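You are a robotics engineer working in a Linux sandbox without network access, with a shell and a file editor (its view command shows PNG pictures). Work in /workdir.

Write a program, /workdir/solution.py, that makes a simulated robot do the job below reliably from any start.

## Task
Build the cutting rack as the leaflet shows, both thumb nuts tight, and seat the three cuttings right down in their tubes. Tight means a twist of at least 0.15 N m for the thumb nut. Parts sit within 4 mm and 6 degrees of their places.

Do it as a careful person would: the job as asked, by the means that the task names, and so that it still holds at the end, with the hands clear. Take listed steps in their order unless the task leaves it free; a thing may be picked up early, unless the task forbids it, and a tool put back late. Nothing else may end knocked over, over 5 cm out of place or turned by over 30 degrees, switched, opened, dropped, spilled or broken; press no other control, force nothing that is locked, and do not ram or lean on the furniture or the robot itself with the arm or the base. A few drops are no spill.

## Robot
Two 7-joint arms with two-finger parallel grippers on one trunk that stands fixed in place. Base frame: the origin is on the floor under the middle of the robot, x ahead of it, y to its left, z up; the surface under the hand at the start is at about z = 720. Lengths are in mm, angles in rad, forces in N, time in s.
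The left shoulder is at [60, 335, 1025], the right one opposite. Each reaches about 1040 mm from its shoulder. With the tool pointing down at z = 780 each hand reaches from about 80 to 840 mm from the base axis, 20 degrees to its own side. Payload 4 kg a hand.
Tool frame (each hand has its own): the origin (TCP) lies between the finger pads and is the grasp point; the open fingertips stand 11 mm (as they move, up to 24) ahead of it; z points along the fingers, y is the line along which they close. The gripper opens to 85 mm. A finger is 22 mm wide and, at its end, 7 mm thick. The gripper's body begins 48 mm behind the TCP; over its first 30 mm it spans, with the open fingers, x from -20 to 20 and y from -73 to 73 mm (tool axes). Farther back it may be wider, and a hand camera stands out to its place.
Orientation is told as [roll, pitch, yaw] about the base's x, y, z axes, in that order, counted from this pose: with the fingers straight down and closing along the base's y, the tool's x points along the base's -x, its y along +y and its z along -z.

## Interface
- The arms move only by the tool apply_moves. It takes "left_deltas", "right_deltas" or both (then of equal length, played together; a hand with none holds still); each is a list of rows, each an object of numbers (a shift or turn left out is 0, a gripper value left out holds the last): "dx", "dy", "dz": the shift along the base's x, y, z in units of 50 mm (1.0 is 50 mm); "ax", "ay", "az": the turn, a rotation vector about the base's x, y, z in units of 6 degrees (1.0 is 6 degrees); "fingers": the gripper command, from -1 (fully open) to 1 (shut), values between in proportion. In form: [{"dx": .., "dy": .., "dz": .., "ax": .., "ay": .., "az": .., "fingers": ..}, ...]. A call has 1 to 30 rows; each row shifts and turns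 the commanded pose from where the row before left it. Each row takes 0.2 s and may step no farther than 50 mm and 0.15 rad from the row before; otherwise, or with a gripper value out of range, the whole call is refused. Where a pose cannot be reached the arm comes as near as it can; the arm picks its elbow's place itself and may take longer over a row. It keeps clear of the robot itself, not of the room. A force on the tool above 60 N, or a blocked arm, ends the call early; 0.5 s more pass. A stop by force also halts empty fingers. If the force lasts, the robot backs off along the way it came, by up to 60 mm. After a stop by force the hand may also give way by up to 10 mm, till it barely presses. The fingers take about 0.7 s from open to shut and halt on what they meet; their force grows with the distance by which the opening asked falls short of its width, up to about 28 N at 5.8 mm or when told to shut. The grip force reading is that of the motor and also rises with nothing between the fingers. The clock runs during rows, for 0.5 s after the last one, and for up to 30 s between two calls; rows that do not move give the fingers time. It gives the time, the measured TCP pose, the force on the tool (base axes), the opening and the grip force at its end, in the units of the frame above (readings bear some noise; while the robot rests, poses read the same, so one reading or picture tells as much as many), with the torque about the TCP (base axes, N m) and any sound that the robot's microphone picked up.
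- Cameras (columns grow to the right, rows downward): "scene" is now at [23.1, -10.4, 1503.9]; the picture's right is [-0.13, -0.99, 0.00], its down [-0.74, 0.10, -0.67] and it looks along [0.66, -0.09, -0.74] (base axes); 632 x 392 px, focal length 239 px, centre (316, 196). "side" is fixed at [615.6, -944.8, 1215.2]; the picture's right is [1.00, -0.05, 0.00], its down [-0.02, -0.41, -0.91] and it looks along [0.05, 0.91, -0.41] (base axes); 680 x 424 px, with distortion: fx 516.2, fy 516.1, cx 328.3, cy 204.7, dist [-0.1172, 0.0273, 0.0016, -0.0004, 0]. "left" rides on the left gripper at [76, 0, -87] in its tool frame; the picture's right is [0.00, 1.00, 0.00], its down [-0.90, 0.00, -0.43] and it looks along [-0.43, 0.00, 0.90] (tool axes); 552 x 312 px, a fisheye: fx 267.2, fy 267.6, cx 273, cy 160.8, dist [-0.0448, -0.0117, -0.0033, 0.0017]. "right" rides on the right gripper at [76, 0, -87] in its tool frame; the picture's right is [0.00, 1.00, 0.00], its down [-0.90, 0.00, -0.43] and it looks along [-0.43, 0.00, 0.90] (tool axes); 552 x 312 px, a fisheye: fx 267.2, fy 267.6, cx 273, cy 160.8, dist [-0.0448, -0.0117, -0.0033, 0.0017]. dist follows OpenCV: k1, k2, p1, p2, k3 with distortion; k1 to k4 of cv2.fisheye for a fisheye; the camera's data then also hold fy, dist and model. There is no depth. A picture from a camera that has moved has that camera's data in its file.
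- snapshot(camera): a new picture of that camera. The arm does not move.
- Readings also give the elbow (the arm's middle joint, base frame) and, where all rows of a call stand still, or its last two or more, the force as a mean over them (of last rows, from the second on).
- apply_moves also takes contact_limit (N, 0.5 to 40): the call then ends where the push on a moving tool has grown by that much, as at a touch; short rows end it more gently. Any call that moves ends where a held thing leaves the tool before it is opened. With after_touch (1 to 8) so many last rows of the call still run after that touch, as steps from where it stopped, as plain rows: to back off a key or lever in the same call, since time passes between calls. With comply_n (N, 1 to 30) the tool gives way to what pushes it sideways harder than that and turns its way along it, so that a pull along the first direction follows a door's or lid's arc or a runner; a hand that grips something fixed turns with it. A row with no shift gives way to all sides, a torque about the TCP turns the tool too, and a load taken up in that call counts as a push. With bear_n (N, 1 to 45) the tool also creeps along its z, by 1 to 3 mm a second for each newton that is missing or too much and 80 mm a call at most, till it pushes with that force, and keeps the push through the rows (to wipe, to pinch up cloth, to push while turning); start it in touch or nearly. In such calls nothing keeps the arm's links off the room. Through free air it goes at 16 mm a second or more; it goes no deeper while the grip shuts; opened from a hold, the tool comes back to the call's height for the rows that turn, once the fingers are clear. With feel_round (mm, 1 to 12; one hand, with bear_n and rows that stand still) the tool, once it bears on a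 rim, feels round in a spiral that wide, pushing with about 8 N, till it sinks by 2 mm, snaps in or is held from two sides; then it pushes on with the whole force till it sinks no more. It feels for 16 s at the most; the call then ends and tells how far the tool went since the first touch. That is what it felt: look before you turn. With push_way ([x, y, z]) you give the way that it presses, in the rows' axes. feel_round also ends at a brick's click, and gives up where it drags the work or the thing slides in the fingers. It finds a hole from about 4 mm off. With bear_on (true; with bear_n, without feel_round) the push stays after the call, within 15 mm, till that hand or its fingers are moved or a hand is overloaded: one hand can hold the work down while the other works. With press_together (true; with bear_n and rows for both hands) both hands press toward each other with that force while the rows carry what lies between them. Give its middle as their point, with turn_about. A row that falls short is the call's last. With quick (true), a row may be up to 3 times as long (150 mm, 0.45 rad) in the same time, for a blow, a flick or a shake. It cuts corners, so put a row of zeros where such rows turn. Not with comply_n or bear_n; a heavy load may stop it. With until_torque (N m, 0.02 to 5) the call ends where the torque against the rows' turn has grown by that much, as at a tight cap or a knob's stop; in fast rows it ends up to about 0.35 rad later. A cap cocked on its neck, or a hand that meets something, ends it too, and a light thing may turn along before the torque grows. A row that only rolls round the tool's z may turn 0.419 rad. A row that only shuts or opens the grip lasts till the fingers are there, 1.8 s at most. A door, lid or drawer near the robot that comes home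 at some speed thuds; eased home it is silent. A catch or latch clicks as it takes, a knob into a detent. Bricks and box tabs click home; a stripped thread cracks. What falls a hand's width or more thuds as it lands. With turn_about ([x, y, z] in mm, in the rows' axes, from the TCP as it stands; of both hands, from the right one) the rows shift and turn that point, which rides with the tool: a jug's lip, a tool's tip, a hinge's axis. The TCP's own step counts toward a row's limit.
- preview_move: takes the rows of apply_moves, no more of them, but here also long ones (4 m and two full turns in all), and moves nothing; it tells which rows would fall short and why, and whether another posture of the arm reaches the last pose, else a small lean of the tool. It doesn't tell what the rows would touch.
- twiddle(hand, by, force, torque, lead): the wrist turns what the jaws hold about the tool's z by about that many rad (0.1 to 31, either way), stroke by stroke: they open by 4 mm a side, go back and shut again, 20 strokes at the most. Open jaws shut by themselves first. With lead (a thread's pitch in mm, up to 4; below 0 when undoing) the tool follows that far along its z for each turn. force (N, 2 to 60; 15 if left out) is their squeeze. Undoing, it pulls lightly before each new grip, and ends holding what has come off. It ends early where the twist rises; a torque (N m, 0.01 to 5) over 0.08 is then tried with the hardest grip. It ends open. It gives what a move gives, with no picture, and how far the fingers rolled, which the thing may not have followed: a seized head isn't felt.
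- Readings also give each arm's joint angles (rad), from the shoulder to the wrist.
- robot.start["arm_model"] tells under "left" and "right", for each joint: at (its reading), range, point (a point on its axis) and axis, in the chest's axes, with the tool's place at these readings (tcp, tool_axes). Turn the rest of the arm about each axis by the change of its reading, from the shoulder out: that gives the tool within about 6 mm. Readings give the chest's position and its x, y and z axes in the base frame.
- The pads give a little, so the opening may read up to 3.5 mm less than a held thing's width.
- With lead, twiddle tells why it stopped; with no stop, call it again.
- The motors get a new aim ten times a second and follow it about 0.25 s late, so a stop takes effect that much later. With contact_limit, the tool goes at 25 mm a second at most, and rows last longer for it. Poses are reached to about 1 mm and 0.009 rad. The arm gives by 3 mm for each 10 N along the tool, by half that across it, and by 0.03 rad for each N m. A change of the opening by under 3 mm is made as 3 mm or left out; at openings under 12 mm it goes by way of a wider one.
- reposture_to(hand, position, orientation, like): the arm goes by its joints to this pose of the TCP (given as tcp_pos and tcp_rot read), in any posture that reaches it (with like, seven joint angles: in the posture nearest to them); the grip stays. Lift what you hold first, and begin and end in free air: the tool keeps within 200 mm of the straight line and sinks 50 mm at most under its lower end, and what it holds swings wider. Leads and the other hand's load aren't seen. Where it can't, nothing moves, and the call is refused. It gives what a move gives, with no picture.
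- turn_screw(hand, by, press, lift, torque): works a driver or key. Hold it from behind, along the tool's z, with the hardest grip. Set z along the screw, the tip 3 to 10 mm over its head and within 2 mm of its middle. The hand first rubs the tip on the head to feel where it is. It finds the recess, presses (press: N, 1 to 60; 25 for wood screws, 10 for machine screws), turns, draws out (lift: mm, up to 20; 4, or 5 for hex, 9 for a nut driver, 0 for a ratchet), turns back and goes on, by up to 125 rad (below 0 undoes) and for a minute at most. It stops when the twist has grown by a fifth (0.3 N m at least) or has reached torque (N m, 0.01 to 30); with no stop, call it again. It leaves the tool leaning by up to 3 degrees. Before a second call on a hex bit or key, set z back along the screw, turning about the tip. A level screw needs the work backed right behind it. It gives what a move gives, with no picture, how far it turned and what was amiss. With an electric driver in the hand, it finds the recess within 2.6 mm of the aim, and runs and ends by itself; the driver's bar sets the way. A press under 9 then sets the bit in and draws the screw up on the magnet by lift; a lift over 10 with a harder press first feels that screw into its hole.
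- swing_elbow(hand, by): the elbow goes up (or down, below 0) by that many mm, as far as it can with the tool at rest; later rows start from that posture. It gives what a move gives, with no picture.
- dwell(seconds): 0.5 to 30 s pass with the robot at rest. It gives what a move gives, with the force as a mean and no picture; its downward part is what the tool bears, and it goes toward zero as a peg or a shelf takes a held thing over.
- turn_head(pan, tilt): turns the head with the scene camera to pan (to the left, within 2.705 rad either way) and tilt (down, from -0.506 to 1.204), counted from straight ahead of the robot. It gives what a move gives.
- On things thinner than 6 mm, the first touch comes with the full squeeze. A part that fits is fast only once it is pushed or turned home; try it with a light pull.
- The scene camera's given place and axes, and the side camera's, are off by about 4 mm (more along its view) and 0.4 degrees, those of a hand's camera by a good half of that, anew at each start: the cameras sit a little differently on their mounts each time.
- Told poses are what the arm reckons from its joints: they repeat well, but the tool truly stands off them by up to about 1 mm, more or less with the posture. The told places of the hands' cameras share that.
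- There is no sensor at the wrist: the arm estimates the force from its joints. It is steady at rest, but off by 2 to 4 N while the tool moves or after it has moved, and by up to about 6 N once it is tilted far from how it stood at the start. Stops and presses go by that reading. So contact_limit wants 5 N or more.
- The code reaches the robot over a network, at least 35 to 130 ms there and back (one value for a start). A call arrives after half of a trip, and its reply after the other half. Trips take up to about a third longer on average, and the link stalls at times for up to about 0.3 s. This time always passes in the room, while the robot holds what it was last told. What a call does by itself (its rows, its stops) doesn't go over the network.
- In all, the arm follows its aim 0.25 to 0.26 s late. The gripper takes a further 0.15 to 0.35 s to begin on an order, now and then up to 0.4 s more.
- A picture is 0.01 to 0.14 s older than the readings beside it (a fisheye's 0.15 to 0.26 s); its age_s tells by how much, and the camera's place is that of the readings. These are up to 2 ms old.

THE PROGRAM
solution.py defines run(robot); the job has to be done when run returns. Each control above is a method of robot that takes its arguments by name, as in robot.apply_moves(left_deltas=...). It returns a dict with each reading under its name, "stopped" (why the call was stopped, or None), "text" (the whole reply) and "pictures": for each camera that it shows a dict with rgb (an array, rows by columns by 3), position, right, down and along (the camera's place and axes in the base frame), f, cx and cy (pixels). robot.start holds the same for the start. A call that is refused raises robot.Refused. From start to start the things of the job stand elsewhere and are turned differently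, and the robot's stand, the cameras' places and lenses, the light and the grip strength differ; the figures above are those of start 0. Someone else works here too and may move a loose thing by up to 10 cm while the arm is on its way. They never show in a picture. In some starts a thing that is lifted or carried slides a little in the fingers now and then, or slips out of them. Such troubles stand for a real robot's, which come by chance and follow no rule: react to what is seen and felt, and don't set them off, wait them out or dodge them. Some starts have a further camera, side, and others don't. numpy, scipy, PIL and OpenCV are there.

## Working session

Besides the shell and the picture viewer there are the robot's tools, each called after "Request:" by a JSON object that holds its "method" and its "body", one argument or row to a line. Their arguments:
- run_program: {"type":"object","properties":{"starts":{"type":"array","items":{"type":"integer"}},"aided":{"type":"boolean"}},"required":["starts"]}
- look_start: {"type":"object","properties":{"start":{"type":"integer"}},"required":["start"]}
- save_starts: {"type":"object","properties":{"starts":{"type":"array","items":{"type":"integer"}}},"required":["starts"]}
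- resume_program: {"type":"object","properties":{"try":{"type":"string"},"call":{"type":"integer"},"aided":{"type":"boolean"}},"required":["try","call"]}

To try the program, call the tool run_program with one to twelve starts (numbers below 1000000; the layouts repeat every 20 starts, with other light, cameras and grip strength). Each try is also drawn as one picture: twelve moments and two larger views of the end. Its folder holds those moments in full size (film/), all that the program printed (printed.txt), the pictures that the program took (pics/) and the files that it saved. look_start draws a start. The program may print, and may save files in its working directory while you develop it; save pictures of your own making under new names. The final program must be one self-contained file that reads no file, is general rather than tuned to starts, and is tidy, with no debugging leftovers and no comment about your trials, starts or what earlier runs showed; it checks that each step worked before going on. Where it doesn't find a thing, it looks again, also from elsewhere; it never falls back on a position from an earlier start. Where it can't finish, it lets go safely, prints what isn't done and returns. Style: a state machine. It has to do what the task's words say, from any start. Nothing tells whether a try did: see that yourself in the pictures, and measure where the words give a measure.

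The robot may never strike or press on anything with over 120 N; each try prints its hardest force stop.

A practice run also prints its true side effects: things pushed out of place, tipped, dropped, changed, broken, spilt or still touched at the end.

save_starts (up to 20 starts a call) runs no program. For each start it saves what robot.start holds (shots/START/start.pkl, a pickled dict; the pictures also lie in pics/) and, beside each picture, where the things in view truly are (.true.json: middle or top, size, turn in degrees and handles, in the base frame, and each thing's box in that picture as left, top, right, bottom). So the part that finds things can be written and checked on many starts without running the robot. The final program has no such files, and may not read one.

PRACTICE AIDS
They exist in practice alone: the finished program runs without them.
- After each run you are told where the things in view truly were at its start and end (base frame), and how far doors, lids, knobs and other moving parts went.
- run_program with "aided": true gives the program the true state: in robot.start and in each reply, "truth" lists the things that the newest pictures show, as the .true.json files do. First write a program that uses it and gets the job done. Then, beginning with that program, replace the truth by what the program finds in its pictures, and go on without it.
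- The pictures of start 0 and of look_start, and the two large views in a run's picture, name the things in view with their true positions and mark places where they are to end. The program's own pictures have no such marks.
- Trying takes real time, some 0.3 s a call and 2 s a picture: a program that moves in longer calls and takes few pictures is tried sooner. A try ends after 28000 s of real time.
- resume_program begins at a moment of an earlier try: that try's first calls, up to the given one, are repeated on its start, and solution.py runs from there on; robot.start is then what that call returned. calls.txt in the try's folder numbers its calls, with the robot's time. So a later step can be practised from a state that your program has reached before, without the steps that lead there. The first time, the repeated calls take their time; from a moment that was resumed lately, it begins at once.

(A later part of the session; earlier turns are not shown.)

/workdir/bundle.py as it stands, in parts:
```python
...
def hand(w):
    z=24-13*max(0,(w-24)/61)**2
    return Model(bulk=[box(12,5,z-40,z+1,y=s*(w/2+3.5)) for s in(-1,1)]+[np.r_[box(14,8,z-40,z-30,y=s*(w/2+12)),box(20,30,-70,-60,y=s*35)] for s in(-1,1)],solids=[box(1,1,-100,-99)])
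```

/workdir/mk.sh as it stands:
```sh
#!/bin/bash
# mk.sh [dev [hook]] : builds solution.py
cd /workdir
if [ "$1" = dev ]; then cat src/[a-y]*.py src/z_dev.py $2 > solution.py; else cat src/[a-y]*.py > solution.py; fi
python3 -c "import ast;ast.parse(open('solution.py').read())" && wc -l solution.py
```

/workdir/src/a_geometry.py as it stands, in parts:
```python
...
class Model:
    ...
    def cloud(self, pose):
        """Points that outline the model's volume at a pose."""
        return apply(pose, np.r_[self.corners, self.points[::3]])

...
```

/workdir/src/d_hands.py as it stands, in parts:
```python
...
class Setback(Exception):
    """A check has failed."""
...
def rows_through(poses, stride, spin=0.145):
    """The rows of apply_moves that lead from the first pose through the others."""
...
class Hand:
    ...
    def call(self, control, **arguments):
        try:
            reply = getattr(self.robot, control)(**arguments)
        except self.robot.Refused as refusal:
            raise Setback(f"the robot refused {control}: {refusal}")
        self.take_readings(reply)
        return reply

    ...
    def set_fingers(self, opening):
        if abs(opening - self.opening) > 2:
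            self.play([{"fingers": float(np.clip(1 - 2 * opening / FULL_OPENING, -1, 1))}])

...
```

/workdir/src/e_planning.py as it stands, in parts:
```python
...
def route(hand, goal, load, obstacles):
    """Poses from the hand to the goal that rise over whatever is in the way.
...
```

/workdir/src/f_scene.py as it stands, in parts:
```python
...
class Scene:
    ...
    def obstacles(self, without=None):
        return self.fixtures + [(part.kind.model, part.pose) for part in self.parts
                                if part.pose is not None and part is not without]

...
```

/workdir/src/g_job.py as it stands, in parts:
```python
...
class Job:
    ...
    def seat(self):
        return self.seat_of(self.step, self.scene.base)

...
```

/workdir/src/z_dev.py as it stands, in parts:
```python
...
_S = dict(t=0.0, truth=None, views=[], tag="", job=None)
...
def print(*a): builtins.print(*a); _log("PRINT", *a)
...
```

```bash
cd /workdir; cat src/z_dev.py; cat ed.py lg.sh ins.sh tw.sh dw.py dv.py; cat /tmp/ts.py /tmp/sv.py /tmp/t4.py
```

```text
# ---- practice harness (not part of the final program)
import pickle, time, traceback, builtins
np.set_printoptions(precision=1, suppress=True, linewidth=200)
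_LOG = open("log.txt", "w")
_S = dict(t=0.0, truth=None, views=[], tag="", job=None)
def _log(*a): builtins.print(f"{_S['t']:6.1f}", *a, file=_LOG, flush=True)
def print(*a): builtins.print(*a); _log("PRINT", *a)
def _fmt(T): return "None" if T is None else f"{T[:3,3]} rot {np.degrees(Rotation.from_matrix(T[:3,:3]).as_rotvec())}"
_NAMES = {"upright": "upright", "rail": "rail", "thumb nut": "nut", "tube": "rooting", "green cutting": "ivy", "pink cutting": "nerve", "yellow cutting": "peper"}
def _true(kind, pose):
    if not _S["truth"] or pose is None: return ""
    c = apply(pose, kind.model.centre)
    ts = [t for t in _S["truth"] if _NAMES[kind.name] in t["name"]]
    if not ts: return "TRUE none"
    t = min(ts, key=lambda t: norm(np.array(t["centre"]) - c))
    return f"TRUE {t['centre']} err {c - t['centre']} yaw {t['yaw']} tilt {t['tilt']}"
_call = Hand.call
def _call2(self, control, **kw):
    t = time.time(); r = _call(self, control, **kw); _S["t"] = r["time"]
    if r.get("truth"): _S["truth"] = r["truth"]
    rows = kw.get(self.name + "_deltas")
    extra = {k: v for k, v in kw.items() if not k.endswith("_deltas") and k not in ("like", "hand")}
    notes = [l[:110] for l in r["text"].split("\n") if "out of reach" in l or "went since" in l or "rolled" in l or "sound" in l or "heard" in l]
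    _log("   ", self.name[0], control[:7], len(rows or []), extra or "", "->", self.pose[:3, 3], f"f{np.round(self.pose[:3,2]*100).astype(int)} y{yaw_of(self.pose):.2f} j7 {self.last_joint:.1f} w{self.opening} F", r[self.name + "_contact_force"], (r["stopped"] or "")[:140], *notes)
    return r
Hand.call = _call2
_follow = Hand.follow
def _follow2(self, poses, stride, **o):
    s = _follow(self, poses, stride, **o)
    if not o and (norm((self.pose - poses[-1])[:3, 3]) > 3 or norm(rotation_between(self.pose, poses[-1])) > 0.03): _log("      MISS", (self.pose - poses[-1])[:3, 3], np.degrees(rotation_between(poses[-1], self.pose)))
    return s
Hand.follow = _follow2
_look = Hand.look
def _look2(self):
    got = {}
    class Spy:
        def snapshot(s, **kw):
            got.update(robot.snapshot(**kw)); return got
    robot, self.robot = self.robot, Spy()
    try: v = _look(self)
    finally: self.robot = robot
    if got.get("truth"): _S["truth"] = got["truth"]
    j = _S["job"]; p = dict(got["pictures"][self.name]); p["rgb"] = cv2.imencode(".png", np.asarray(p["rgb"]))[1]
    v.index = len(_S["views"])
    _S["views"].append(dict(tag=_S["tag"], step=j.step and j.step.name, hand=self.name, pic=p, cam=v.pose, tool=self.pose, opening=self.opening, truth=_S["truth"], t=_S["t"], held=j.held, base=j.scene.base,
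        parts=[(q.kind.name, q.pose) for q in j.scene.parts], holders=[T for m, T in j.scene.fixtures], fits=[]))
    _log("    look", v.index, f"mount {self.mount_support:.2f}" if v.index < 6 else "")
    return v
Hand.look = _look2
_locate = locate
_Q = dict(on=False)
def locate(model, guess, views, spread, *a, **kw):
    pose, support = _locate(model, guess, views, spread, *a, **kw)
    if _Q["on"]:
        kind = next((k for k in SUPPLY if k.model is model), None)
        d = inverse(guess) @ pose
        _log("      fit", kind.name if kind else "rack", f"{support:.2f}", pose[:3, 3], "moved", (pose - guess)[:3, 3], np.degrees(rotation_between(guess, pose)), f"tilt {np.degrees(tilt_of(pose)):.1f}", _true(kind, pose) if kind else "")
        for v in views: _S["views"][v.index]["fits"].append((kind.name if kind else "rack", guess, pose, support, np.array(spread)))
    return pose, support
def _loud(name):
    f = getattr(Job, name)
    def g(self, *a, **kw):
        _Q["on"] = True
        try: return f(self, *a, **kw)
        finally: _Q["on"] = False
    setattr(Job, name, g)
for _n in ("sight_part", "sight_base", "stud_offset"): _loud(_n)
_search = search
def search(kind, views, rests, *a, **kw):
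    t = time.time(); f = _search(kind, views, rests, *a, **kw)
    _log("      search", kind.name, len(rests), f"{time.time()-t:.1f}s", "; ".join(f"{s:.2f} {np.round(apply(p, kind.model.centre)).astype(int)} t{np.degrees(tilt_of(p)):.0f}" for s, p in f[:4]), _true(kind, f[0][1]) if f else "")
    return f
def _state(name):
    f = getattr(Job, name)
    def g(self):
        _S["tag"] = name; _log(name.upper(), self.step.name if self.step else "")
        r = f(self)
        if name == "plan_move" and self.plan: _log("      plan", self.plan.hand.name, f"{self.plan.cost:.2f}", self.plan.pick[:3, 3], np.round(self.plan.pick[:3, 2] * 100), self.plan.place[:3, 3], np.round(self.plan.place[:3, 2] * 100), "w", self.plan.grasp.width, "goal", self.plan.goal[:3, 3], "ruled out", [len(h.ruled_out) for h in self.hands])
        if name == "read_leaflet": _log("      ", [s.name for s in self.steps[-3:]])
        return r
    setattr(Job, name, g)
for _n in "get_ready survey seek study nudge read_leaflet plan_move approach pick align insert verify fasten lay_down put_back inspect retire".split(): _state(_n)
def run(robot):
    job = _S["job"] = Job(robot); t = time.time()
    try:
        if "dev_hook" in globals(): dev_hook(job, robot)
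        job.run()
    except Exception:
        print(traceback.format_exc())
    finally:
        pickle.dump(_S["views"], open("views.pkl", "wb")); _log("real", round(time.time() - t), "cpu", round(time.process_time()))
def sub(p,a,b,n=1):
    s=open(p).read(); assert s.count(a)>=1,(p,a); assert n==0 or s.count(a)==n,(p,a,s.count(a)); open(p,'w').write(s.replace(a,b))
def between(p,a,b,new):
    s=open(p).read(); i=s.index(a); j=s.index(b,i) if b else len(s); open(p,'w').write(s[:i]+new+s[j:])
A,K,V,H,P,S,J,D=['/workdir/src/'+n+'.py' for n in 'a_geometry b_kit c_vision d_hands e_planning f_scene g_job z_dev'.split()]
#!/bin/bash
# lg.sh run t0 t1 : compact log
awk -v a=$2 -v b=$3 '$1+0>=a && $1+0<=b' runs/$1/log.txt | grep -v " look " | sed -E "s/apply_m//; s/\{'contact_limit': ([0-9.]+)\}/L\1/; s/\{'bear_n.*\} ->/FEEL ->/; s/twiddle.*->/twiddle/; s/stopped in row ([0-9]+) \([a-z]+ hand\)/STOP\1/; s/ +/ /g; s/\[ /[/g; s/the (right|left) tool went since the first touch/WENT/" | cut -c1-${W:-165}
#!/bin/bash
# ins.sh run... : insertion summary
for r in "$@"; do echo "== $r"; awk '/ INSERT /{f=1; printf "%s %s %s\n",$3,$4,$5; next} /^ *[0-9.]+ [A-Z_]+( |$)/{if($2!="PRINT")f=0} /PRINT/{print} f&&/contact_limit|bear_n/{print}' runs/$r/log.txt | sed -E "s/apply_m//; s/\{'contact_limit': ([0-9.]+)\}/L\1/; s/\{'bear_n.*\} ->/FEEL ->/; s/ f\[.*j7 [-0-9.]+//; s/stopped in row ([0-9]+) .*/STOP\1/; s/ +/ /g" | cut -c1-150; done
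#!/bin/bash
for r in "$@"; do echo "== $r"; grep -E "twiddle|PRINT|FASTEN|MISS" runs/$r/log.txt | sed -E "s/twiddle.*->//; s/the twist at the wrist rose to the torque asked for/TWIST/; s/ +/ /g" | cut -c1-${W:-150} | head -${N:-22}; done
"""offline helpers for harness runs"""
from dv import *
KINDS={k.name:k for k in SUPPLY}
_r={}
def R(run):
    if run not in _r:
        if len(_r)>3: _r.clear()
        _r[run]=pickle.load(open(f'/workdir/runs/{run}/views.pkl','rb'))
    return _r[run]
def W(run,i):
    e=R(run)[i]; p=dict(e['pic']); p['rgb']=cv2.imdecode(p['rgb'],1)
    v=View(p,e['cam'],[(finger_shade(round(e['opening'])),e['tool'])]); v.e=e; v.tool=e['tool']; return v
def sheet(run,ids,name,cols=3,s=.75,gamma=.75):
    ims=[]
    for i in ids:
        v=W(run,i); im=(255*(v.rgb/255.)**gamma).astype(np.uint8)
        ims.append(label(cv2.resize(im,None,fx=s,fy=s,interpolation=cv2.INTER_AREA),f"{i} {v.e['tag']} {v.e['step']}"))
    save(f'/workdir/v/{name}.png',grid(ims,cols))
"""offline helpers"""
import pickle,glob,sys,os
import numpy as np, cv2
from cam import save,grid
G={}
for f in sorted(glob.glob('/workdir/src/[a-y]*.py')): exec(compile(open(f).read(),f,'exec'),G)
globals().update({k:v for k,v in G.items() if not k.startswith('__')})
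np.set_printoptions(precision=2,suppress=True,linewidth=170)
RUNS=[f'runs/016_start{k}' for k in(1,2,3,4)]+[f'runs/017_start{k}' for k in(7,8,10,11,12,13,14,15)]
_c={}
def L(run):
    if run not in _c:
        _c.clear(); _c[run]={e['tag']:e for e in pickle.load(open(f'/workdir/{run}/log.pkl','rb'))}
    return _c[run]
def campose(p):
    T=np.eye(4); T[:3,:3]=Rotation.from_matrix(np.c_[p['right'],p['down'],p['along']]).as_matrix(); T[:3,3]=p['position']; return T
def tcp(e):
    h=e['cam']; T=np.eye(4); T[:3,:3]=Rotation.from_euler('xyz',e['st'][h+'_tcp_rot']).as_matrix(); T=T@DOWN; T[:3,3]=e['st'][h+'_tcp_pos']; return T
def overlay(view,items,s=3,crop=None,pad=15,gamma=.75,blockers=()):
    E=[Edges(m,T,view,blockers) for m,T in items]
    U=np.concatenate([e.pixels for e in E])
    H,W=view.rgb.shape[:2]
    if crop is None:
        if len(U)==0: crop=(0,0,W,H)
        else: crop=(max(0,int(U[:,0].min()-pad)),max(0,int(U[:,1].min()-pad)),min(W,int(U[:,0].max()+pad)),min(H,int(U[:,1].max()+pad)))
    x0,y0,x1,y1=crop
    if s>20: s=s/max(x1-x0,y1-y0)
    im=(255*(view.rgb[y0:y1,x0:x1]/255.)**gamma).astype(np.uint8)
    im=cv2.resize(im,None,fx=s,fy=s,interpolation=cv2.INTER_CUBIC)
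    for k,e in enumerate(E):
        for u in e.pixels: cv2.circle(im,(int(((u[0]-x0+.5)*s-.5)*16),int(((u[1]-y0+.5)*s-.5)*16)),14,[(0,255,0),(0,255,255),(255,0,255),(0,80,255)][k%4],-1,cv2.LINE_AA,4)
    return im
def label(im,t):
    im=im.copy(); cv2.putText(im,t,(3,14),0,.5,(0,0,0),3); cv2.putText(im,t,(3,14),0,.5,(255,255,255),1); return im
def vec(A,B):
    "B relative to A in A's axes: mm, degrees"
    D=inverse(A)@B; return np.r_[D[:3,3],np.degrees(Rotation.from_matrix(D[:3,:3]).as_rotvec())]
def ortho(view,T,x0,x1,y0,y1,s):
    "plane z=0 of T; columns along y, rows along x"
    xs=np.arange(x0,x1,1/s); ys=np.arange(y0,y1,1/s)
    P=np.stack(np.broadcast_arrays(xs[:,None],ys[None],0.),-1)
    return cv2.remap(view.rgb,view.project(apply(T,P)).astype(np.float32),None,cv2.INTER_CUBIC)
def rule(im,x0,x1,y0,y1,s,step=10,col=(0,255,255)):
    im=np.ascontiguousarray(np.clip(im,0,255).astype(np.uint8))
    for x in np.arange(np.ceil(x0/step)*step,x1,step):
        cv2.putText(im,f'{x:g}',(0,int((x-x0)*s)+4),0,.35,(0,0,255),1)
        for y in np.arange(np.ceil(y0/step)*step,y1,step): cv2.circle(im,(int(round((y-y0)*s)),int(round((x-x0)*s))),1,col,-1)
    for y in np.arange(np.ceil(y0/step)*step,y1,step): cv2.putText(im,f'{y:g}',(int((y-y0)*s)-8,10),0,.35,(0,0,255),1)
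    return im
def truth(e,n): return [t for t in e['st']['truth'] if n in t['name']]
_m={}
def mounts(run):
    if run not in _m:
        k=int(run.split('start')[1]); st=pickle.load(open(f'/workdir/shots/{k}/start.pkl','rb')); _m[run]={}
        for h in('left','right'):
            p=st['pictures'][h]; told=inverse(tcp(dict(cam=h,st=st)))@camera_pose(p)
            _m[run][h]=(told,true_mount(p,told,st[h+'_gripper_width'])[0])
    return _m[run]
def V(run,tag):
    e=L(run)[tag]; told,true=mounts(run)[e['cam']]; T=tcp(e)
    v=View(e['pic'],T@true,[(finger_shade(round(e['st'][e['cam']+'_gripper_width'])),T)]); v.tool=T; v.e=e
    return v
def shape_fit(make,p0,sp,obs,iters=3,br=1):
    "obs: list of dict(views,pose,spread,axes,blockers)"
    from scipy.spatial import cKDTree
    from bundle import collect
    p=np.array(p0,float); sp=np.array(sp,float)
    for it in range(iters):
        m=make(p); dP=[]
        for d in np.eye(len(p)):
            q=make(p+2e-3*d).points; dd=q[cKDTree(q).query(m.points)[1]]-m.points; dd[norm(dd)>.02]=0; dP.append(dd/2e-3)
        dP=np.stack(dP,-1); H=np.diag(1/sp**2); g=-H@(p-p0); RR=[]
        for o in obs:
            ax=o.get('axes',np.eye(4)); Q,o['q']=fit(m,o['pose'],o['views'],o['spread'],ax,blockers=o.get('blockers',()),brightness=br); o['fit']=Q
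            if o['q']<.4: continue
            c=apply(o['pose'],m.centre); Js=[];Jp=[];r=[];ww=[]
            for v in o['views']:
                E=Edges(m,Q,v,o.get('blockers',()))
                if not len(E.points): continue
                off,st=E.steps_near(v,3,br); mm=st*np.exp(-.5*(off/1.5)**2); k=mm.argmax(1); i=np.arange(len(k)); pull=np.einsum('ni,nij->nj',E.across,E.jacobian)
                r.append(off[i,k]); ww.append(E.weights/6*st[i,k]*(mm[i,k]>.1)); Js.append(np.einsum('nj,njk->nk',pull@Q[:3,:3],dP[E.index])); Jp.append(np.c_[pull@ax[:3,:3],np.cross(E.points-c,pull)@ax[:3,:3]])
            Js,Jp,r,ww=map(np.concatenate,(Js,Jp,r,ww)); ww=ww/(1+(r/1.)**2); pr=1/np.array(o['spread'])**2
            dx=np.r_[(apply(Q,m.centre)-c)@ax[:3,:3],rotation_between(o['pose'],Q)@ax[:3,:3]]
            Hp=Jp.T@(Jp*ww[:,None])+np.diag(pr); C=Js.T@(Jp*ww[:,None])
            H+=Js.T@(Js*ww[:,None])-C@np.linalg.solve(Hp,C.T); g+=Js.T@(ww*r)-C@np.linalg.solve(Hp,Jp.T@(ww*r)-pr*dx); RR.append(np.median(abs(r[ww>0])))
        p=p+np.linalg.solve(H,g); print(p,'res',round(np.mean(RR),3),'n',len(RR),'q',round(np.mean([o['q'] for o in obs]),2))
    print('sd',np.sqrt(np.diag(np.linalg.inv(H))))
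    return make(p)
def near(m,T,v,span=(5,5,0),step=1,br=1,bl=()):
    S=lattice(span,[step]*3); return shift(*S[scan(m,T,[v],S,bl,br).argmax()])@T
import sys,time; sys.path.insert(0,'/workdir')
from nutset import *
for run,ids,k in (('025_start11',(11,12,13),'upright'),('025_start11',(18,19,20,21),'upright'),('025_start6',(11,12,13),'upright'),('025_start5',(11,12,13),'upright'),('025_start3',(21,22,23),'rail'),('025_start7',(26,27,28,29),'thumb nut'),('025_start7',(46,47,48,49),'thumb nut')):
    vs=[W(run,i) for i in ids]; e=vs[0].e; s=scene_of(e); kind=KINDS[k]; t=time.time()
    f=search(kind,vs,kind.rests,s.resting_places(),s.obstacles(),leaning=True)
    print(run,ids,f'{time.time()-t:.0f}s')
    for sc,p in f[:3]: print(f'   {sc:.2f}',cmp(vs[-1].e,kind,p))
import sys,time; sys.path.insert(0,'/workdir')
from nutset import *
import dv
_s=dv.G['search']; last={}
def spy(kind,*a,**k):
    f=_s(kind,*a,**k); last[kind.name]=[round(x[0],2) for x in f[:SUPPLY.get(kind,1)+1]]; return f
dv.G['search']=spy
for run in sys.argv[1:] or ALL:
    vs=[W(run,i) for i in (2,3,4)]; s=Scene(); s.find_base(vs); s.find_supplied(vs)
    tr=dict(truth=[t for v in vs for t in v.e['truth']])
    err=max(norm(apply(p.pose,p.kind.model.centre)[:2]-tru(tr,p.kind.name,p.pose)['centre'][:2]) for p in s.parts if p.pose is not None)
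    print(run[4:],'missing',[p.kind.name for p in s.missing()],f'{err:.1f}',' '.join(f"{k[:3]}{[float(x) for x in v]}".replace(' ','').replace('0.','.') for k,v in last.items()),flush=True)
import sys; sys.path.insert(0,'/workdir')
from nutset import *
for run in ('025_start2','025_start7','025_start5','025_start8'):
  for i in (2,3):
    v=W(run,i); log=np.log(v.light); s=scene_of(R(run)[12]); 
    def ch(P):
        P=P[v.sees(P,s.obstacles()[1:])]; u=v.project(P); L=v.read(log,u); return np.c_[L[:,0]-L[:,1],L[:,2]-L[:,1],v.read(v.rgb,u)[:,0],v.read(v.rgb,u)[:,1]]
    B=ch(s.board_points(-1)[::3]+Z); T=WORK_AREA[(WORK_AREA[:,0]>900)&(WORK_AREA[:,0]<960)&(abs(WORK_AREA[:,1]+75)<380)]; T=ch(T)
    print(run[4:],i,'board',' '.join(f"G{lo}:n{((B[:,3]>=lo)&(B[:,3]<lo+25)).sum()} {np.median(B[(B[:,3]>=lo)&(B[:,3]<lo+25)],0)[:3]}" for lo in range(130,255,25) if ((B[:,3]>=lo)&(B[:,3]<lo+25)).sum()>10).replace('  ',' '),'table',np.median(T,0))
```

```bash
cd /workdir; cat nutset.py; cat > hook_drop.py <<'EOF'


def dev_hook(job, robot, WHICH=None):
    rng = np.random.default_rng(int(abs(robot.start['left_tcp_pos'][0] * 10) + abs(robot.start['right_tcp_pos'][1] * 1000)))
    dropped = set()
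    travel, recover = Job.travel, Job.recover
    def travel2(self, goal):
        if self.held is not None and self.step not in dropped and _S['tag'] == 'align':
            dropped.add(self.step)
            if rng.random() < {"upright": 0.4, "rail": 0.4, "thumb nut": 0.7, "tube": 0.7}.get(self.part.kind.name, 0.7):
                path = route(self.hand, goal, self.part.kind.model.cloud(self.held), self.scene.obstacles(self.part))
                rows = rows_through([self.hand.pose, *path], 40)
                rows = rows[:min(len(rows), rng.integers(6, 15))]
                width = self.hand.opening
                self.hand.call("apply_moves", **{self.hand.name + "_deltas": rows + [{"fingers": 1 - 2 * min(85, width + 7) / 85}, {}, {}]})
                self.hand.set_fingers(0)
                raise Setback("dropped by the harness")
        return travel(self, goal)
    def fasten(self):
        self.tight.add(self.step)
        return self.choose
    def recover2(self, state, setback):
        nxt = recover(self, state, setback)
        if self.setbacks[self.step] >= 8 and self.step and self.step.kind not in (UPRIGHT, RAIL) and self.held is None and state != self.retire:
            print("HARNESS SKIPS", self.step.name)
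            self.seated.pop(self.step, None)
            self.steps = [s for s in self.steps if s is not self.step and not (self.step.kind is TUBE and s.kind in CUTTINGS.values() and s.seat[1] == self.step.seat[1])]
            if self.part in self.scene.parts: self.scene.parts.remove(self.part)
            return self.choose
        return nxt
    Job.travel, Job.fasten, Job.recover = travel2, fasten, recover2
EOF
./mk.sh dev hook_drop.py
```

```text
from dw import *
ALL=['024_start0','024_start1']+[f'025_start{k}' for k in range(2,12)]
KEY={"upright": "upright", "rail": "rail", "thumb nut": "nut", "tube": "rooting", "green cutting": "ivy", "pink cutting": "nerve", "yellow cutting": "peper"}
def tru(e,n,g):
    c=apply(g,KINDS[n].model.centre); ts=[t for t in e['truth'] if KEY[n] in t['name']]
    return min(ts,key=lambda t:norm(np.array(t['centre'])-c)) if ts else None
def first_aligns(name,runs=ALL):
    for run in runs:
        r=R(run)
        for i,e in enumerate(r):
            if e['tag']=='align' and r[i-1]['tag']=='approach' and e['fits'] and name in e['fits'][0][0]: yield run,i
def scene_of(e,drop=None):
    "Scene as the log entry knew it"
    s=Scene(); s.base=e['base']; s.fixtures=[(BASE.holder,e['holders'][0]),(BASE.model,e['holders'][1])]
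    for T in e['holders'][2:]:
        y,x=T[1,3],T[0,3]
        k=RAIL if x>800 else UPRIGHT if y>60 else TUBE if x>660 else CUTTINGS['green']
        s.fixtures.append((k.holder,T))
    for p,(n,T) in zip(s.parts,e['parts']): p.pose=T
    return s
def cmp(e,kind,pose):
    t=tru(e,kind.name,pose); c=apply(pose,kind.model.centre)
    return f"c{np.round(c).astype(int)} t{np.degrees(tilt_of(pose)):3.0f}" + (f" | err {np.round(c-t['centre'],1)} true t{t['tilt']}" if t else " | no truth")
1749 solution.py
```

Request:
{"method": "run_program", "body": {
  "starts": [0,1,4,8],
  "aided": true
}}

```text
start 0: the program ran to its end; ended at 27 s after 11 calls; force stops 0; side effects: none; picture: runs/027_start0/film.png
truly, at the start (base frame, mm): rack upright middle [703.0, 235.0, 777.0], turned -90.0 degrees; rack upright middle [703.0, 160.0, 777.0], turned -90.0 degrees; tube rail middle [848.0, -75.0, 749.0], turned -90.0 degrees; rooting tube middle [698.0, -290.0, 778.0], turned -90.0 degrees; rooting tube middle [698.0, -359.0, 778.0], turned -90.0 degrees; rooting tube middle [698.0, -428.0, 778.0], turned -90.0 degrees; ivy cutting middle [612.0, -363.0, 779.0], turned -90.0 degrees; nerve plant cutting middle [613.0, -432.0, 775.0], turned -90.0 degrees; peperomia cutting middle [615.0, -296.0, 780.0], turned -90.0 degrees; thumb nut middle [608.0, 235.0, 739.0], turned -90.0 degrees; thumb nut middle [608.0, 160.0, 739.0], turned -90.0 degrees; cutting rack base middle [718.0, -75.0, 742.0], turned -90.0 degrees; cutting rack board middle [728.0, -75.0, 749.0], turned -90.0 degrees
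truly, at the end (base frame, mm): rack upright middle [703.0, 235.0, 777.0], turned -90.0 degrees; rack upright middle [703.0, 160.0, 777.0], turned -90.0 degrees; tube rail middle [848.0, -75.0, 749.0], turned -90.0 degrees; rooting tube middle [698.0, -290.0, 778.0], turned -90.0 degrees; rooting tube middle [698.0, -359.0, 778.0], turned -90.0 degrees; rooting tube middle [698.0, -428.0, 778.0], turned -90.0 degrees; ivy cutting middle [612.0, -363.0, 779.0], turned -90.0 degrees; nerve plant cutting middle [613.0, -432.0, 775.0], turned -90.0 degrees; peperomia cutting middle [615.0, -296.0, 780.0], turned -90.0 degrees; thumb nut middle [608.0, 235.0, 739.0], turned -90.0 degrees; thumb nut middle [608.0, 160.0, 739.0], turned -90.0 degrees; cutting rack base middle [718.0, -75.0, 742.0], turned -90.0 degrees; cutting rack board middle [728.0, -75.0, 749.0], turned -90.0 degrees
Traceback (most recent call last):
  File "solution.py", line 1714, in run
    job.run()
    ~~~~~~~^^
  File "solution.py", line 1234, in run
    state = state()
  File "solution.py", line 1704, in g
    r = f(self)
  File "solution.py", line 1346, in survey
    self.scene.find_base(views)
    ~~~~~~~~~~~~~~~~~~~~^^^^^^^
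  File "solution.py", line 1128, in find_base
    found = search(BASE, views, [shift(z=BASE.stand)], WORK_AREA + BOARD_THICKNESS * Z)
  File "solution.py", line 1698, in search
    _log("      search", kind.name, len(rests), f"{time.time()-t:.1f}s", "; ".join(f"{s:.2f} {np.round(apply(p, kind.model.centre)).astype(int)} t{np.degrees(tilt_of(p)):.0f}" for s, p in f[:4]), _true(kind, f[0][1]) if f else "")
                                                                                                                                                                                                    ~~~~~^^^^^^^^^^^^^^^
  File "solution.py", line 1640, in _true
    ts = [t for t in _S["truth"] if _NAMES[kind.name] in t["name"]]
                                    ~~~~~~^^^^^^^^^^^
KeyError: 'base'

start 1: the program ran to its end; ended at 26 s after 11 calls; force stops 0; side effects: none; picture: runs/027_start1/film.png
truly, at the start (base frame, mm): rack upright middle [703.0, 235.0, 777.0], turned -90.0 degrees; rack upright middle [703.0, 160.0, 777.0], turned -90.0 degrees; tube rail middle [848.0, -75.0, 749.0], turned -90.0 degrees; rooting tube middle [698.0, -290.0, 778.0], turned -90.0 degrees; rooting tube middle [698.0, -359.0, 778.0], turned -90.0 degrees; rooting tube middle [698.0, -428.0, 778.0], turned -90.0 degrees; ivy cutting middle [612.0, -363.0, 779.0], turned -90.0 degrees; nerve plant cutting middle [613.0, -432.0, 775.0], turned -90.0 degrees; peperomia cutting middle [615.0, -296.0, 780.0], turned -90.0 degrees; thumb nut middle [608.0, 235.0, 739.0], turned -90.0 degrees; thumb nut middle [608.0, 160.0, 739.0], turned -90.0 degrees; cutting rack base middle [718.0, -75.0, 742.0], turned -90.0 degrees; cutting rack board middle [728.0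, -75.0, 749.0], turned -90.0 degrees
truly, at the end (base frame, mm): rack upright middle [703.0, 235.0, 777.0], turned -90.0 degrees; rack upright middle [703.0, 160.0, 777.0], turned -90.0 degrees; tube rail middle [848.0, -75.0, 749.0], turned -90.0 degrees; rooting tube middle [698.0, -290.0, 778.0], turned -90.0 degrees; rooting tube middle [698.0, -359.0, 778.0], turned -90.0 degrees; rooting tube middle [698.0, -428.0, 778.0], turned -90.0 degrees; ivy cutting middle [612.0, -363.0, 779.0], turned -90.0 degrees; nerve plant cutting middle [613.0, -432.0, 775.0], turned -90.0 degrees; peperomia cutting middle [615.0, -296.0, 780.0], turned -90.0 degrees; thumb nut middle [608.0, 235.0, 739.0], turned -90.0 degrees; thumb nut middle [608.0, 160.0, 739.0], turned -90.0 degrees; cutting rack base middle [718.0, -75.0, 742.0], turned -90.0 degrees; cutting rack board middle [728.0, -75.0, 749.0], turned -90.0 degrees
Traceback (most recent call last):
  File "solution.py", line 1714, in run
    job.run()
    ~~~~~~~^^
  File "solution.py", line 1234, in run
    state = state()
  File "solution.py", line 1704, in g
    r = f(self)
  File "solution.py", line 1346, in survey
    self.scene.find_base(views)
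    ~~~~~~~~~~~~~~~~~~~~^^^^^^^
  File "solution.py", line 1128, in find_base
    found = search(BASE, views, [shift(z=BASE.stand)], WORK_AREA + BOARD_THICKNESS * Z)
  File "solution.py", line 1698, in search
    _log("      search", kind.name, len(rests), f"{time.time()-t:.1f}s", "; ".join(f"{s:.2f} {np.round(apply(p, kind.model.centre)).astype(int)} t{np.degrees(tilt_of(p)):.0f}" for s, p in f[:4]), _true(kind, f[0][1]) if f else "")
                                                                                                                                                                                                    ~~~~~^^^^^^^^^^^^^^^
  File "solution.py", line 1640, in _true
    ts = [t for t in _S["truth"] if _NAMES[kind.name] in t["name"]]
                                    ~~~~~~^^^^^^^^^^^
KeyError: 'base'

start 4: the program ran to its end; ended at 41 s after 11 calls; force stops 0; side effects: none; picture: runs/027_start4/film.png
truly, at the start (base frame, mm): rack upright middle [703.0, 235.0, 777.0], turned -90.0 degrees; rack upright middle [703.0, 160.0, 777.0], turned -90.0 degrees; tube rail middle [848.0, -75.0, 749.0], turned -90.0 degrees; rooting tube middle [698.0, -290.0, 778.0], turned -90.0 degrees; rooting tube middle [698.0, -359.0, 778.0], turned -90.0 degrees; rooting tube middle [698.0, -428.0, 778.0], turned -90.0 degrees; ivy cutting middle [612.0, -363.0, 779.0], turned -90.0 degrees; nerve plant cutting middle [613.0, -432.0, 775.0], turned -90.0 degrees; peperomia cutting middle [615.0, -296.0, 780.0], turned -90.0 degrees; thumb nut middle [608.0, 235.0, 739.0], turned -90.0 degrees; thumb nut middle [608.0, 160.0, 739.0], turned -90.0 degrees; cutting rack base middle [718.0, -75.0, 742.0], turned -90.0 degrees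; cutting rack board middle [728.0, -75.0, 749.0], turned -90.0 degrees
truly, at the end (base frame, mm): rack upright middle [703.0, 235.0, 777.0], turned -90.0 degrees; rack upright middle [703.0, 160.0, 777.0], turned -90.0 degrees; tube rail middle [848.0, -75.0, 749.0], turned -90.0 degrees; rooting tube middle [698.0, -290.0, 778.0], turned -90.0 degrees; rooting tube middle [698.0, -359.0, 778.0], turned -90.0 degrees; rooting tube middle [698.0, -428.0, 778.0], turned -90.0 degrees; ivy cutting middle [612.0, -363.0, 779.0], turned -90.0 degrees; nerve plant cutting middle [613.0, -432.0, 775.0], turned -90.0 degrees; peperomia cutting middle [615.0, -296.0, 780.0], turned -90.0 degrees; thumb nut middle [608.0, 235.0, 739.0], turned -90.0 degrees; thumb nut middle [608.0, 160.0, 739.0], turned -90.0 degrees; cutting rack base middle [718.0, -75.0, 742.0], turned -90.0 degrees; cutting rack board middle [728.0, -75.0, 749.0], turned -90.0 degrees
Traceback (most recent call last):
  File "solution.py", line 1714, in run
    job.run()
    ~~~~~~~^^
  File "solution.py", line 1234, in run
    state = state()
  File "solution.py", line 1704, in g
    r = f(self)
  File "solution.py", line 1346, in survey
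    self.scene.find_base(views)
    ~~~~~~~~~~~~~~~~~~~~^^^^^^^
  File "solution.py", line 1128, in find_base
    found = search(BASE, views, [shift(z=BASE.stand)], WORK_AREA + BOARD_THICKNESS * Z)
  File "solution.py", line 1698, in search
    _log("      search", kind.name, len(rests), f"{time.time()-t:.1f}s", "; ".join(f"{s:.2f} {np.round(apply(p, kind.model.centre)).astype(int)} t{np.degrees(tilt_of(p)):.0f}" for s, p in f[:4]), _true(kind, f[0][1]) if f else "")
                                                                                                                                                                                                    ~~~~~^^^^^^^^^^^^^^^
  File "solution.py", line 1640, in _true
    ts = [t for t in _S["truth"] if _NAMES[kind.name] in t["name"]]
                                    ~~~~~~^^^^^^^^^^^
KeyError: 'base'

start 8: the program ran to its end; ended at 40 s after 11 calls; force stops 0; side effects: none; picture: runs/027_start8/film.png
truly, at the start (base frame, mm): rack upright middle [703.0, 235.0, 777.0], turned -90.0 degrees; rack upright middle [703.0, 160.0, 777.0], turned -90.0 degrees; tube rail middle [848.0, -75.0, 749.0], turned -90.0 degrees; rooting tube middle [698.0, -290.0, 778.0], turned -90.0 degrees; rooting tube middle [698.0, -359.0, 778.0], turned -90.0 degrees; rooting tube middle [698.0, -428.0, 778.0], turned -90.0 degrees; ivy cutting middle [612.0, -362.0, 779.0], turned -90.0 degrees; nerve plant cutting middle [613.0, -432.0, 775.0], turned -90.0 degrees; peperomia cutting middle [615.0, -295.0, 780.0], turned -90.0 degrees; thumb nut middle [608.0, 235.0, 739.0], turned -90.0 degrees; thumb nut middle [608.0, 160.0, 739.0], turned -90.0 degrees; plant guide card middle [525.0, -881.0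, 829.0], turned -158.0 degrees; plastic beaker middle [379.0, -944.0, 801.0], turned -180.0 degrees; clip jar lid middle [475.0, -965.0, 879.0], turned to 220.0 degrees (shut 0.0, open 220.0); marble pebble middle [320.0, -953.0, 768.0], turned 7.0 degrees; plant guide card middle [107.0, -883.0, 829.0], turned -174.0 degrees
truly, at the end (base frame, mm): rack upright middle [703.0, 235.0, 777.0], turned -90.0 degrees; rack upright middle [703.0, 160.0, 777.0], turned -90.0 degrees; tube rail middle [848.0, -75.0, 749.0], turned -90.0 degrees; rooting tube middle [698.0, -290.0, 778.0], turned -90.0 degrees; rooting tube middle [698.0, -359.0, 778.0], turned -90.0 degrees; rooting tube middle [698.0, -428.0, 778.0], turned -90.0 degrees; ivy cutting middle [612.0, -362.0, 779.0], turned -90.0 degrees; nerve plant cutting middle [613.0, -432.0, 775.0], turned -90.0 degrees; peperomia cutting middle [615.0, -295.0, 780.0], turned -90.0 degrees; thumb nut middle [608.0, 235.0, 739.0], turned -90.0 degrees; thumb nut middle [608.0, 160.0, 739.0], turned -90.0 degrees; cutting rack base middle [718.0, -75.0, 742.0], turned -90.0 degrees; cutting rack board middle [728.0, -75.0, 749.0], turned -90.0 degrees
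truly, parts that move: clip jar lid turns from 0 (shut) to 220 (open) degrees: 220 at the start, 220 to 220 on the way, 220 at the end
Traceback (most recent call last):
  File "solution.py", line 1714, in run
    job.run()
    ~~~~~~~^^
  File "solution.py", line 1234, in run
    state = state()
  File "solution.py", line 1704, in g
    r = f(self)
  File "solution.py", line 1346, in survey
    self.scene.find_base(views)
    ~~~~~~~~~~~~~~~~~~~~^^^^^^^
  File "solution.py", line 1128, in find_base
    found = search(BASE, views, [shift(z=BASE.stand)], WORK_AREA + BOARD_THICKNESS * Z)
  File "solution.py", line 1698, in search
    _log("      search", kind.name, len(rests), f"{time.time()-t:.1f}s", "; ".join(f"{s:.2f} {np.round(apply(p, kind.model.centre)).astype(int)} t{np.degrees(tilt_of(p)):.0f}" for s, p in f[:4]), _true(kind, f[0][1]) if f else "")
                                                                                                                                                                                                    ~~~~~^^^^^^^^^^^^^^^
  File "solution.py", line 1640, in _true
    ts = [t for t in _S["truth"] if _NAMES[kind.name] in t["name"]]
                                    ~~~~~~^^^^^^^^^^^
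KeyError: 'base'
```

```bash
cd /workdir; sed -i 's/_NAMES = {"upright"/_NAMES = {"base": "rack base", "upright"/' src/z_dev.py; ./mk.sh dev hook_drop.py
```

```text
1749 solution.py
```

Request:
{"method": "run_program", "body": {
  "starts": [0,1],
  "aided": true
}}

```text
start 0: the program ran to its end; ended at 1029 s after 408 calls; force stops 0; side effects: none; picture: runs/028_start0/film.png
truly, at the start (base frame, mm): rack upright middle [703.0, 235.0, 777.0], turned -90.0 degrees; rack upright middle [703.0, 160.0, 777.0], turned -90.0 degrees; tube rail middle [848.0, -75.0, 749.0], turned -90.0 degrees; rooting tube middle [698.0, -290.0, 778.0], turned -90.0 degrees; rooting tube middle [698.0, -359.0, 778.0], turned -90.0 degrees; rooting tube middle [698.0, -428.0, 778.0], turned -90.0 degrees; ivy cutting middle [612.0, -363.0, 779.0], turned -90.0 degrees; nerve plant cutting middle [613.0, -432.0, 775.0], turned -90.0 degrees; peperomia cutting middle [615.0, -296.0, 780.0], turned -90.0 degrees; thumb nut middle [608.0, 235.0, 739.0], turned -90.0 degrees; thumb nut middle [608.0, 160.0, 739.0], turned -90.0 degrees; cutting rack base middle [718.0, -75.0, 742.0], turned -90.0 degrees; cutting rack board middle [728.0, -75.0, 749.0], turned -90.0 degrees
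truly, at the end (base frame, mm): rack upright middle [797.0, 12.0, 768.0], turned -101.0 degrees; rack upright middle [776.0, -164.0, 775.0], turned -96.0 degrees; tube rail middle [753.0, -71.0, 774.0], turned -98.0 degrees; rooting tube middle [654.0, -266.0, 757.0], turned 58.0 degrees; rooting tube middle [698.0, -359.0, 778.0], turned -89.0 degrees; rooting tube middle [698.0, -428.0, 778.0], turned -90.0 degrees; ivy cutting middle [612.0, -363.0, 779.0], turned -90.0 degrees; nerve plant cutting middle [613.0, -432.0, 775.0], turned -90.0 degrees; peperomia cutting middle [615.0, -296.0, 780.0], turned -90.0 degrees; thumb nut middle [748.0, 22.0, 773.0], turned 61.0 degrees; thumb nut middle [726.0, -159.0, 774.0], turned -95.0 degrees
right upright: dropped by the harness
rail: dropped by the harness
left thumb nut: dropped by the harness
left thumb nut: there is no room to take hold of the part
left thumb nut: the part lies a little differently
left tube: dropped by the harness
left tube: a closer look does not show the part
left tube: a closer look does not show the part
left tube: a closer look does not show the part
left tube: a closer look does not show the part
left tube: the part and the rack can't both be made out
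left tube: the part and the rack can't both be made out
left tube: the part and the rack can't both be made out
left tube: the part lies a little differently
HARNESS SKIPS left tube
middle tube: the part and the rack can't both be made out
middle tube: the part and the rack can't both be made out
middle tube: the part and the rack can't both be made out
middle tube: the part and the rack can't both be made out
middle tube: the part and the rack can't both be made out
middle tube: the part and the rack can't both be made out
middle tube: the part and the rack can't both be made out
middle tube: the part and the rack can't both be made out
middle tube: the part and the rack can't both be made out
middle tube: the part and the rack can't both be made out
Not done: middle tube, right tube, pink cutting, yellow cutting.

start 1: the program ran to its end; ended at 1352 s after 485 calls; force stops 0; side effects: none; picture: runs/028_start1/film.png
truly, at the start (base frame, mm): rack upright middle [703.0, 235.0, 777.0], turned -90.0 degrees; rack upright middle [703.0, 160.0, 777.0], turned -90.0 degrees; tube rail middle [848.0, -75.0, 749.0], turned -90.0 degrees; rooting tube middle [698.0, -290.0, 778.0], turned -90.0 degrees; rooting tube middle [698.0, -359.0, 778.0], turned -90.0 degrees; rooting tube middle [698.0, -428.0, 778.0], turned -90.0 degrees; ivy cutting middle [612.0, -363.0, 779.0], turned -90.0 degrees; nerve plant cutting middle [613.0, -432.0, 775.0], turned -90.0 degrees; peperomia cutting middle [615.0, -296.0, 780.0], turned -90.0 degrees; thumb nut middle [608.0, 235.0, 739.0], turned -90.0 degrees; thumb nut middle [608.0, 160.0, 739.0], turned -90.0 degrees; cutting rack base middle [718.0, -75.0, 742.0], turned -90.0 degrees; cutting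 rack board middle [728.0, -75.0, 749.0], turned -90.0 degrees
truly, at the end (base frame, mm): rack upright middle [718.0, 14.0, 783.0], turned -90.0 degrees; rack upright middle [718.0, -166.0, 783.0], turned -90.0 degrees; tube rail middle [717.0, -75.0, 815.0], turned -90.0 degrees; rooting tube middle [718.0, -30.0, 793.0], turned -73.0 degrees; rooting tube middle [717.0, -75.0, 793.0], turned -57.0 degrees; rooting tube middle [718.0, -122.0, 793.0], turned -5.0 degrees; ivy cutting middle [717.0, -29.0, 839.0], turned -75.0 degrees; nerve plant cutting middle [612.0, -432.0, 775.0], turned -90.0 degrees; peperomia cutting middle [720.0, -121.0, 840.0], turned -62.0 degrees; thumb nut middle [620.0, 165.0, 743.0], turned -75.0 degrees; thumb nut middle [718.0, -166.0, 833.0], turned -72.0 degrees
right upright: dropped by the harness
rail: dropped by the harness
rail: the arm fell short
right thumb nut: there is no room to take hold of the part
left thumb nut: the part is not where it was seen
left thumb nut: the part is not in sight
left thumb nut: the part is not in sight
left thumb nut: the part is not in sight
left thumb nut: the part is not in sight
left thumb nut: the arm fell short
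left thumb nut: the arm fell short
left thumb nut: the arm fell short
HARNESS SKIPS left thumb nut
left tube: dropped by the harness
left tube: a closer look does not show the part
left tube: the part is not in sight
left tube: a closer look does not show the part
left tube: the part is not in sight
left tube: the part is not in sight
left tube: the arm fell short
middle tube: dropped by the harness
middle tube: the part is not in sight
middle tube: the part is not in sight
middle tube: the part is not in sight
middle tube: the part is not in sight
middle tube: the part is not in sight
middle tube: the part is not in sight
middle tube: the part is not in sight
HARNESS SKIPS middle tube
right tube: dropped by the harness
yellow cutting: dropped by the harness
The rack is built, both nuts are tight and the cuttings are seated.
```

```bash
cd /workdir; tail -1 runs/028_start0/log.txt; cat > st.sh <<'EOF'
#!/bin/bash
# st.sh run [t0 t1] : states, prints, searches, plans
awk -v a=${2:-0} -v b=${3:-99999} '$1+0>=a && $1+0<=b' runs/$1/log.txt | grep -E "PRINT|search|plan |MISS|NUDGE|LAY_DOWN|PUT_BACK|SEEK|STUDY|VERIFY" | sed -E "s/ +/ /g; s/\[ /[/g; s/\. / /g; s/\.\]/]/g" | cut -c1-${W:-230}
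EOF
chmod +x st.sh; ./st.sh 028_start0 30 760
```

```text
1028.9 real 1503 cpu 338
 47.0 plan right 0.17 [698 160.9 793.2] [56 0 -83] [712.6 -164.9 800.5] [56 -0 -83] w 14 goal [719.3 -165 751.8] ruled out [0, 0]
 64.8 PRINT right upright: dropped by the harness
 77.4 MISS [0.5 0.4 -3.9] [0 0 0]
 77.4 VERIFY right upright
 77.4 plan left 0.10 [699.1 236.5 793.7] [47 -0 -88] [714.2 15.1 801.1] [48 -0 -88] w 14 goal [719.9 15 751.8] ruled out [0, 0]
 105.7 VERIFY left upright
 105.7 plan right 1.73 [846.8 -103.7 762.7] [21 38 -90] [716.5 -103.7 828.2] [20 39 -90] w 42.5 goal [719.6 -75 809.8] ruled out [0, 0]
 130.1 PRINT rail: dropped by the harness
 130.1 SEEK rail
 149.0 search rail 4 27.5s 0.65 [626 -70 737] t1; 0.46 [676 -81 774] t78; 0.18 [704 -74 821] t4; 0.01 [852 -78 750] t12 TRUE [625.0, -71.0, 737.0] err [1.1 0.7 0.1] yaw -94.0 tilt 180
 149.0 STUDY rail
 189.6 search rail 4 16.7s 0.68 [625 -70 737] t0; 0.38 [678 -67 759] t77 TRUE [625.0, -71.0, 737.0] err [0.1 0.7 0.5] yaw -94.0 tilt 180
 189.6 plan right 2.09 [624.9 -70.2 755.9] [1 -0 -100] [719.6 -75 833.2] [0 0 -100] w 42.5 goal [719.6 -75 809.8] ruled out [3, 0]
 232.8 MISS [-0.1 0.5 -3.8] [0 0 0]
 232.8 VERIFY rail
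 232.8 plan right 0.48 [606.4 155.8 759.6] [15 25 -96] [714.2 -167.9 854.8] [26 15 -96] w 24 goal [719.3 -165 825.8] ruled out [6, 0]
 286.1 MISS [0.8 -2.9 -5.3] [-0.4 0.4 -0.1]
 287.1 VERIFY right thumb nut
 287.1 plan left 0.47 [603.2 238.5 759.3] [28 -8 -96] [714.8 18 854.8] [26 -15 -96] w 24 goal [719.9 15 825.8] ruled out [6, 0]
 310.0 PRINT left thumb nut: dropped by the harness
 310.0 SEEK left thumb nut
 327.1 search thumb nut 4 15.1s 0.61 [657 13 739] t177; 0.14 [725 70 743] t104; 0.09 [744 10 831] t26; 0.09 [840 -55 744] t38 TRUE [656.0, 12.0, 739.0] err [1.3 0.8 0.4] yaw -68.0 tilt 180
 327.1 STUDY left thumb nut
 350.8 search thumb nut 4 12.7s 0.53 [657 12 740] t179; 0.10 [645 30 744] t90 TRUE [656.0, 12.0, 739.0] err [0.9 0.1 0.9] yaw -68.0 tilt 180
 350.8 plan left 3.09 [644.9 21.8 754.7] [59 -48 -65] [620.6 -43.9 759.3] [2 -67 -75] w 24 goal [620.8 -51.5 744.1] ruled out [7, 7]
 350.8 NUDGE left thumb nut
 406.4 MISS [-0.8 1.1 -6 ] [0.2 0.5 -0.1]
 407.4 PRINT left thumb nut: there is no room to take hold of the part
 407.4 SEEK left thumb nut
 428.1 search thumb nut 4 20.7s 0.52 [636 0 736] t19; 0.15 [716 15 832] t0; 0.10 [742 58 739] t180; 0.08 [844 -50 742] t46 TRUE [634.0, 0.0, 739.0] err [1.8 0 -3.2] yaw -68.0 tilt 180
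 428.1 STUDY left thumb nut
 458.0 search thumb nut 4 10.0s 0.56 [635 0 740] t178 TRUE [634.0, 0.0, 739.0] err [0.6 0.4 1.3] yaw -68.0 tilt 180
 458.0 plan right 2.09 [620.9 -4.2 754 ] [72 25 -64] [620.6 -73.1 758.2] [2 67 -75] w 24 goal [620.8 -66.5 744.1] ruled out [7, 11]
 498.9 LAY_DOWN left thumb nut
 510.1 plan left 1.65 [620.4 -50.4 760.8] [-1 -36 -93] [705.8 23.2 842.1] [81 -47 -36] w 24 goal [719.9 15 825.8] ruled out [8, 11]
 522.8 PRINT left thumb nut: the part lies a little differently
 522.8 plan left 1.65 [614.2 -45.3 761.1] [-1 -36 -93] [705.8 23.2 842.1] [81 -47 -36] w 24 goal [719.9 15 825.8] ruled out [8, 11]
 561.0 MISS [1.6 0.7 -6.3] [0.6 0.9 -1 ]
 562.0 VERIFY left thumb nut
 562.0 plan right 0.05 [691.5 -292 833.1] [49 10 -87] [713.1 -32.7 847.7] [42 24 -88] w 24 goal [719.7 -29 746.8] ruled out [8, 11]
 581.9 PRINT left tube: dropped by the harness
 581.9 SEEK left tube
 599.2 search tube 3 16.1s 0.34 [718 -156 867] t18; 0.18 [702 -410 776] t21; 0.15 [691 -409 826] t105; 0.08 [694 -294 779] t2 TRUE [711.0, -141.0, 866.0] err [6.9 -15.2 0.5] yaw -79.0 tilt 0
 599.2 STUDY left tube
 627.4 search tube 3 14.6s 0.28 [725 -139 868] t18; 0.13 [720 -192 819] t26; 0.13 [702 -141 866] t19; 0.10 [763 -135 781] t15 TRUE [711.0, -141.0, 866.0] err [14.3 1.5 2.1] yaw -79.0 tilt 0
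 627.4 PRINT left tube: a closer look does not show the part
 627.4 SEEK left tube
 661.9 search tube 3 21.2s 0.27 [710 -178 848] t61; 0.21 [712 -351 777] t20; 0.20 [706 -298 772] t63; 0.10 [710 -264 743] t90 TRUE [711.0, -141.0, 866.0] err [-1.3 -36.8 -18.4] yaw -79.0 tilt 0
 661.9 STUDY left tube
 695.7 search tube 3 9.0s 0.26 [723 -138 867] t18; 0.13 [702 -146 865] t19; 0.01 [715 -197 770] t34; 0.00 [679 -146 777] t15 TRUE [711.0, -141.0, 866.0] err [12.5 3 1.4] yaw -79.0 tilt 0
 695.7 PRINT left tube: a closer look does not show the part
 695.7 SEEK left tube
 724.3 search tube 3 17.9s 0.48 [710 -140 868] t0; 0.20 [890 -307 736] t78; 0.13 [827 -263 776] t19; 0.10 [876 -308 764] t51 TRUE [711.0, -141.0, 866.0] err [-1.1 0.8 1.9] yaw -79.0 tilt 0
 724.3 STUDY left tube
 754.7 search tube 3 12.9s 0.34 [711 -140 867] t2; 0.16 [718 -191 825] t24; 0.13 [740 -150 854] t50; 0.07 [763 -140 780] t14 TRUE [711.0, -141.0, 866.0] err [0.2 1.2 0.8] yaw -79.0 tilt 0
 754.7 PRINT left tube: a closer look does not show the part
 754.7 SEEK left tube
```

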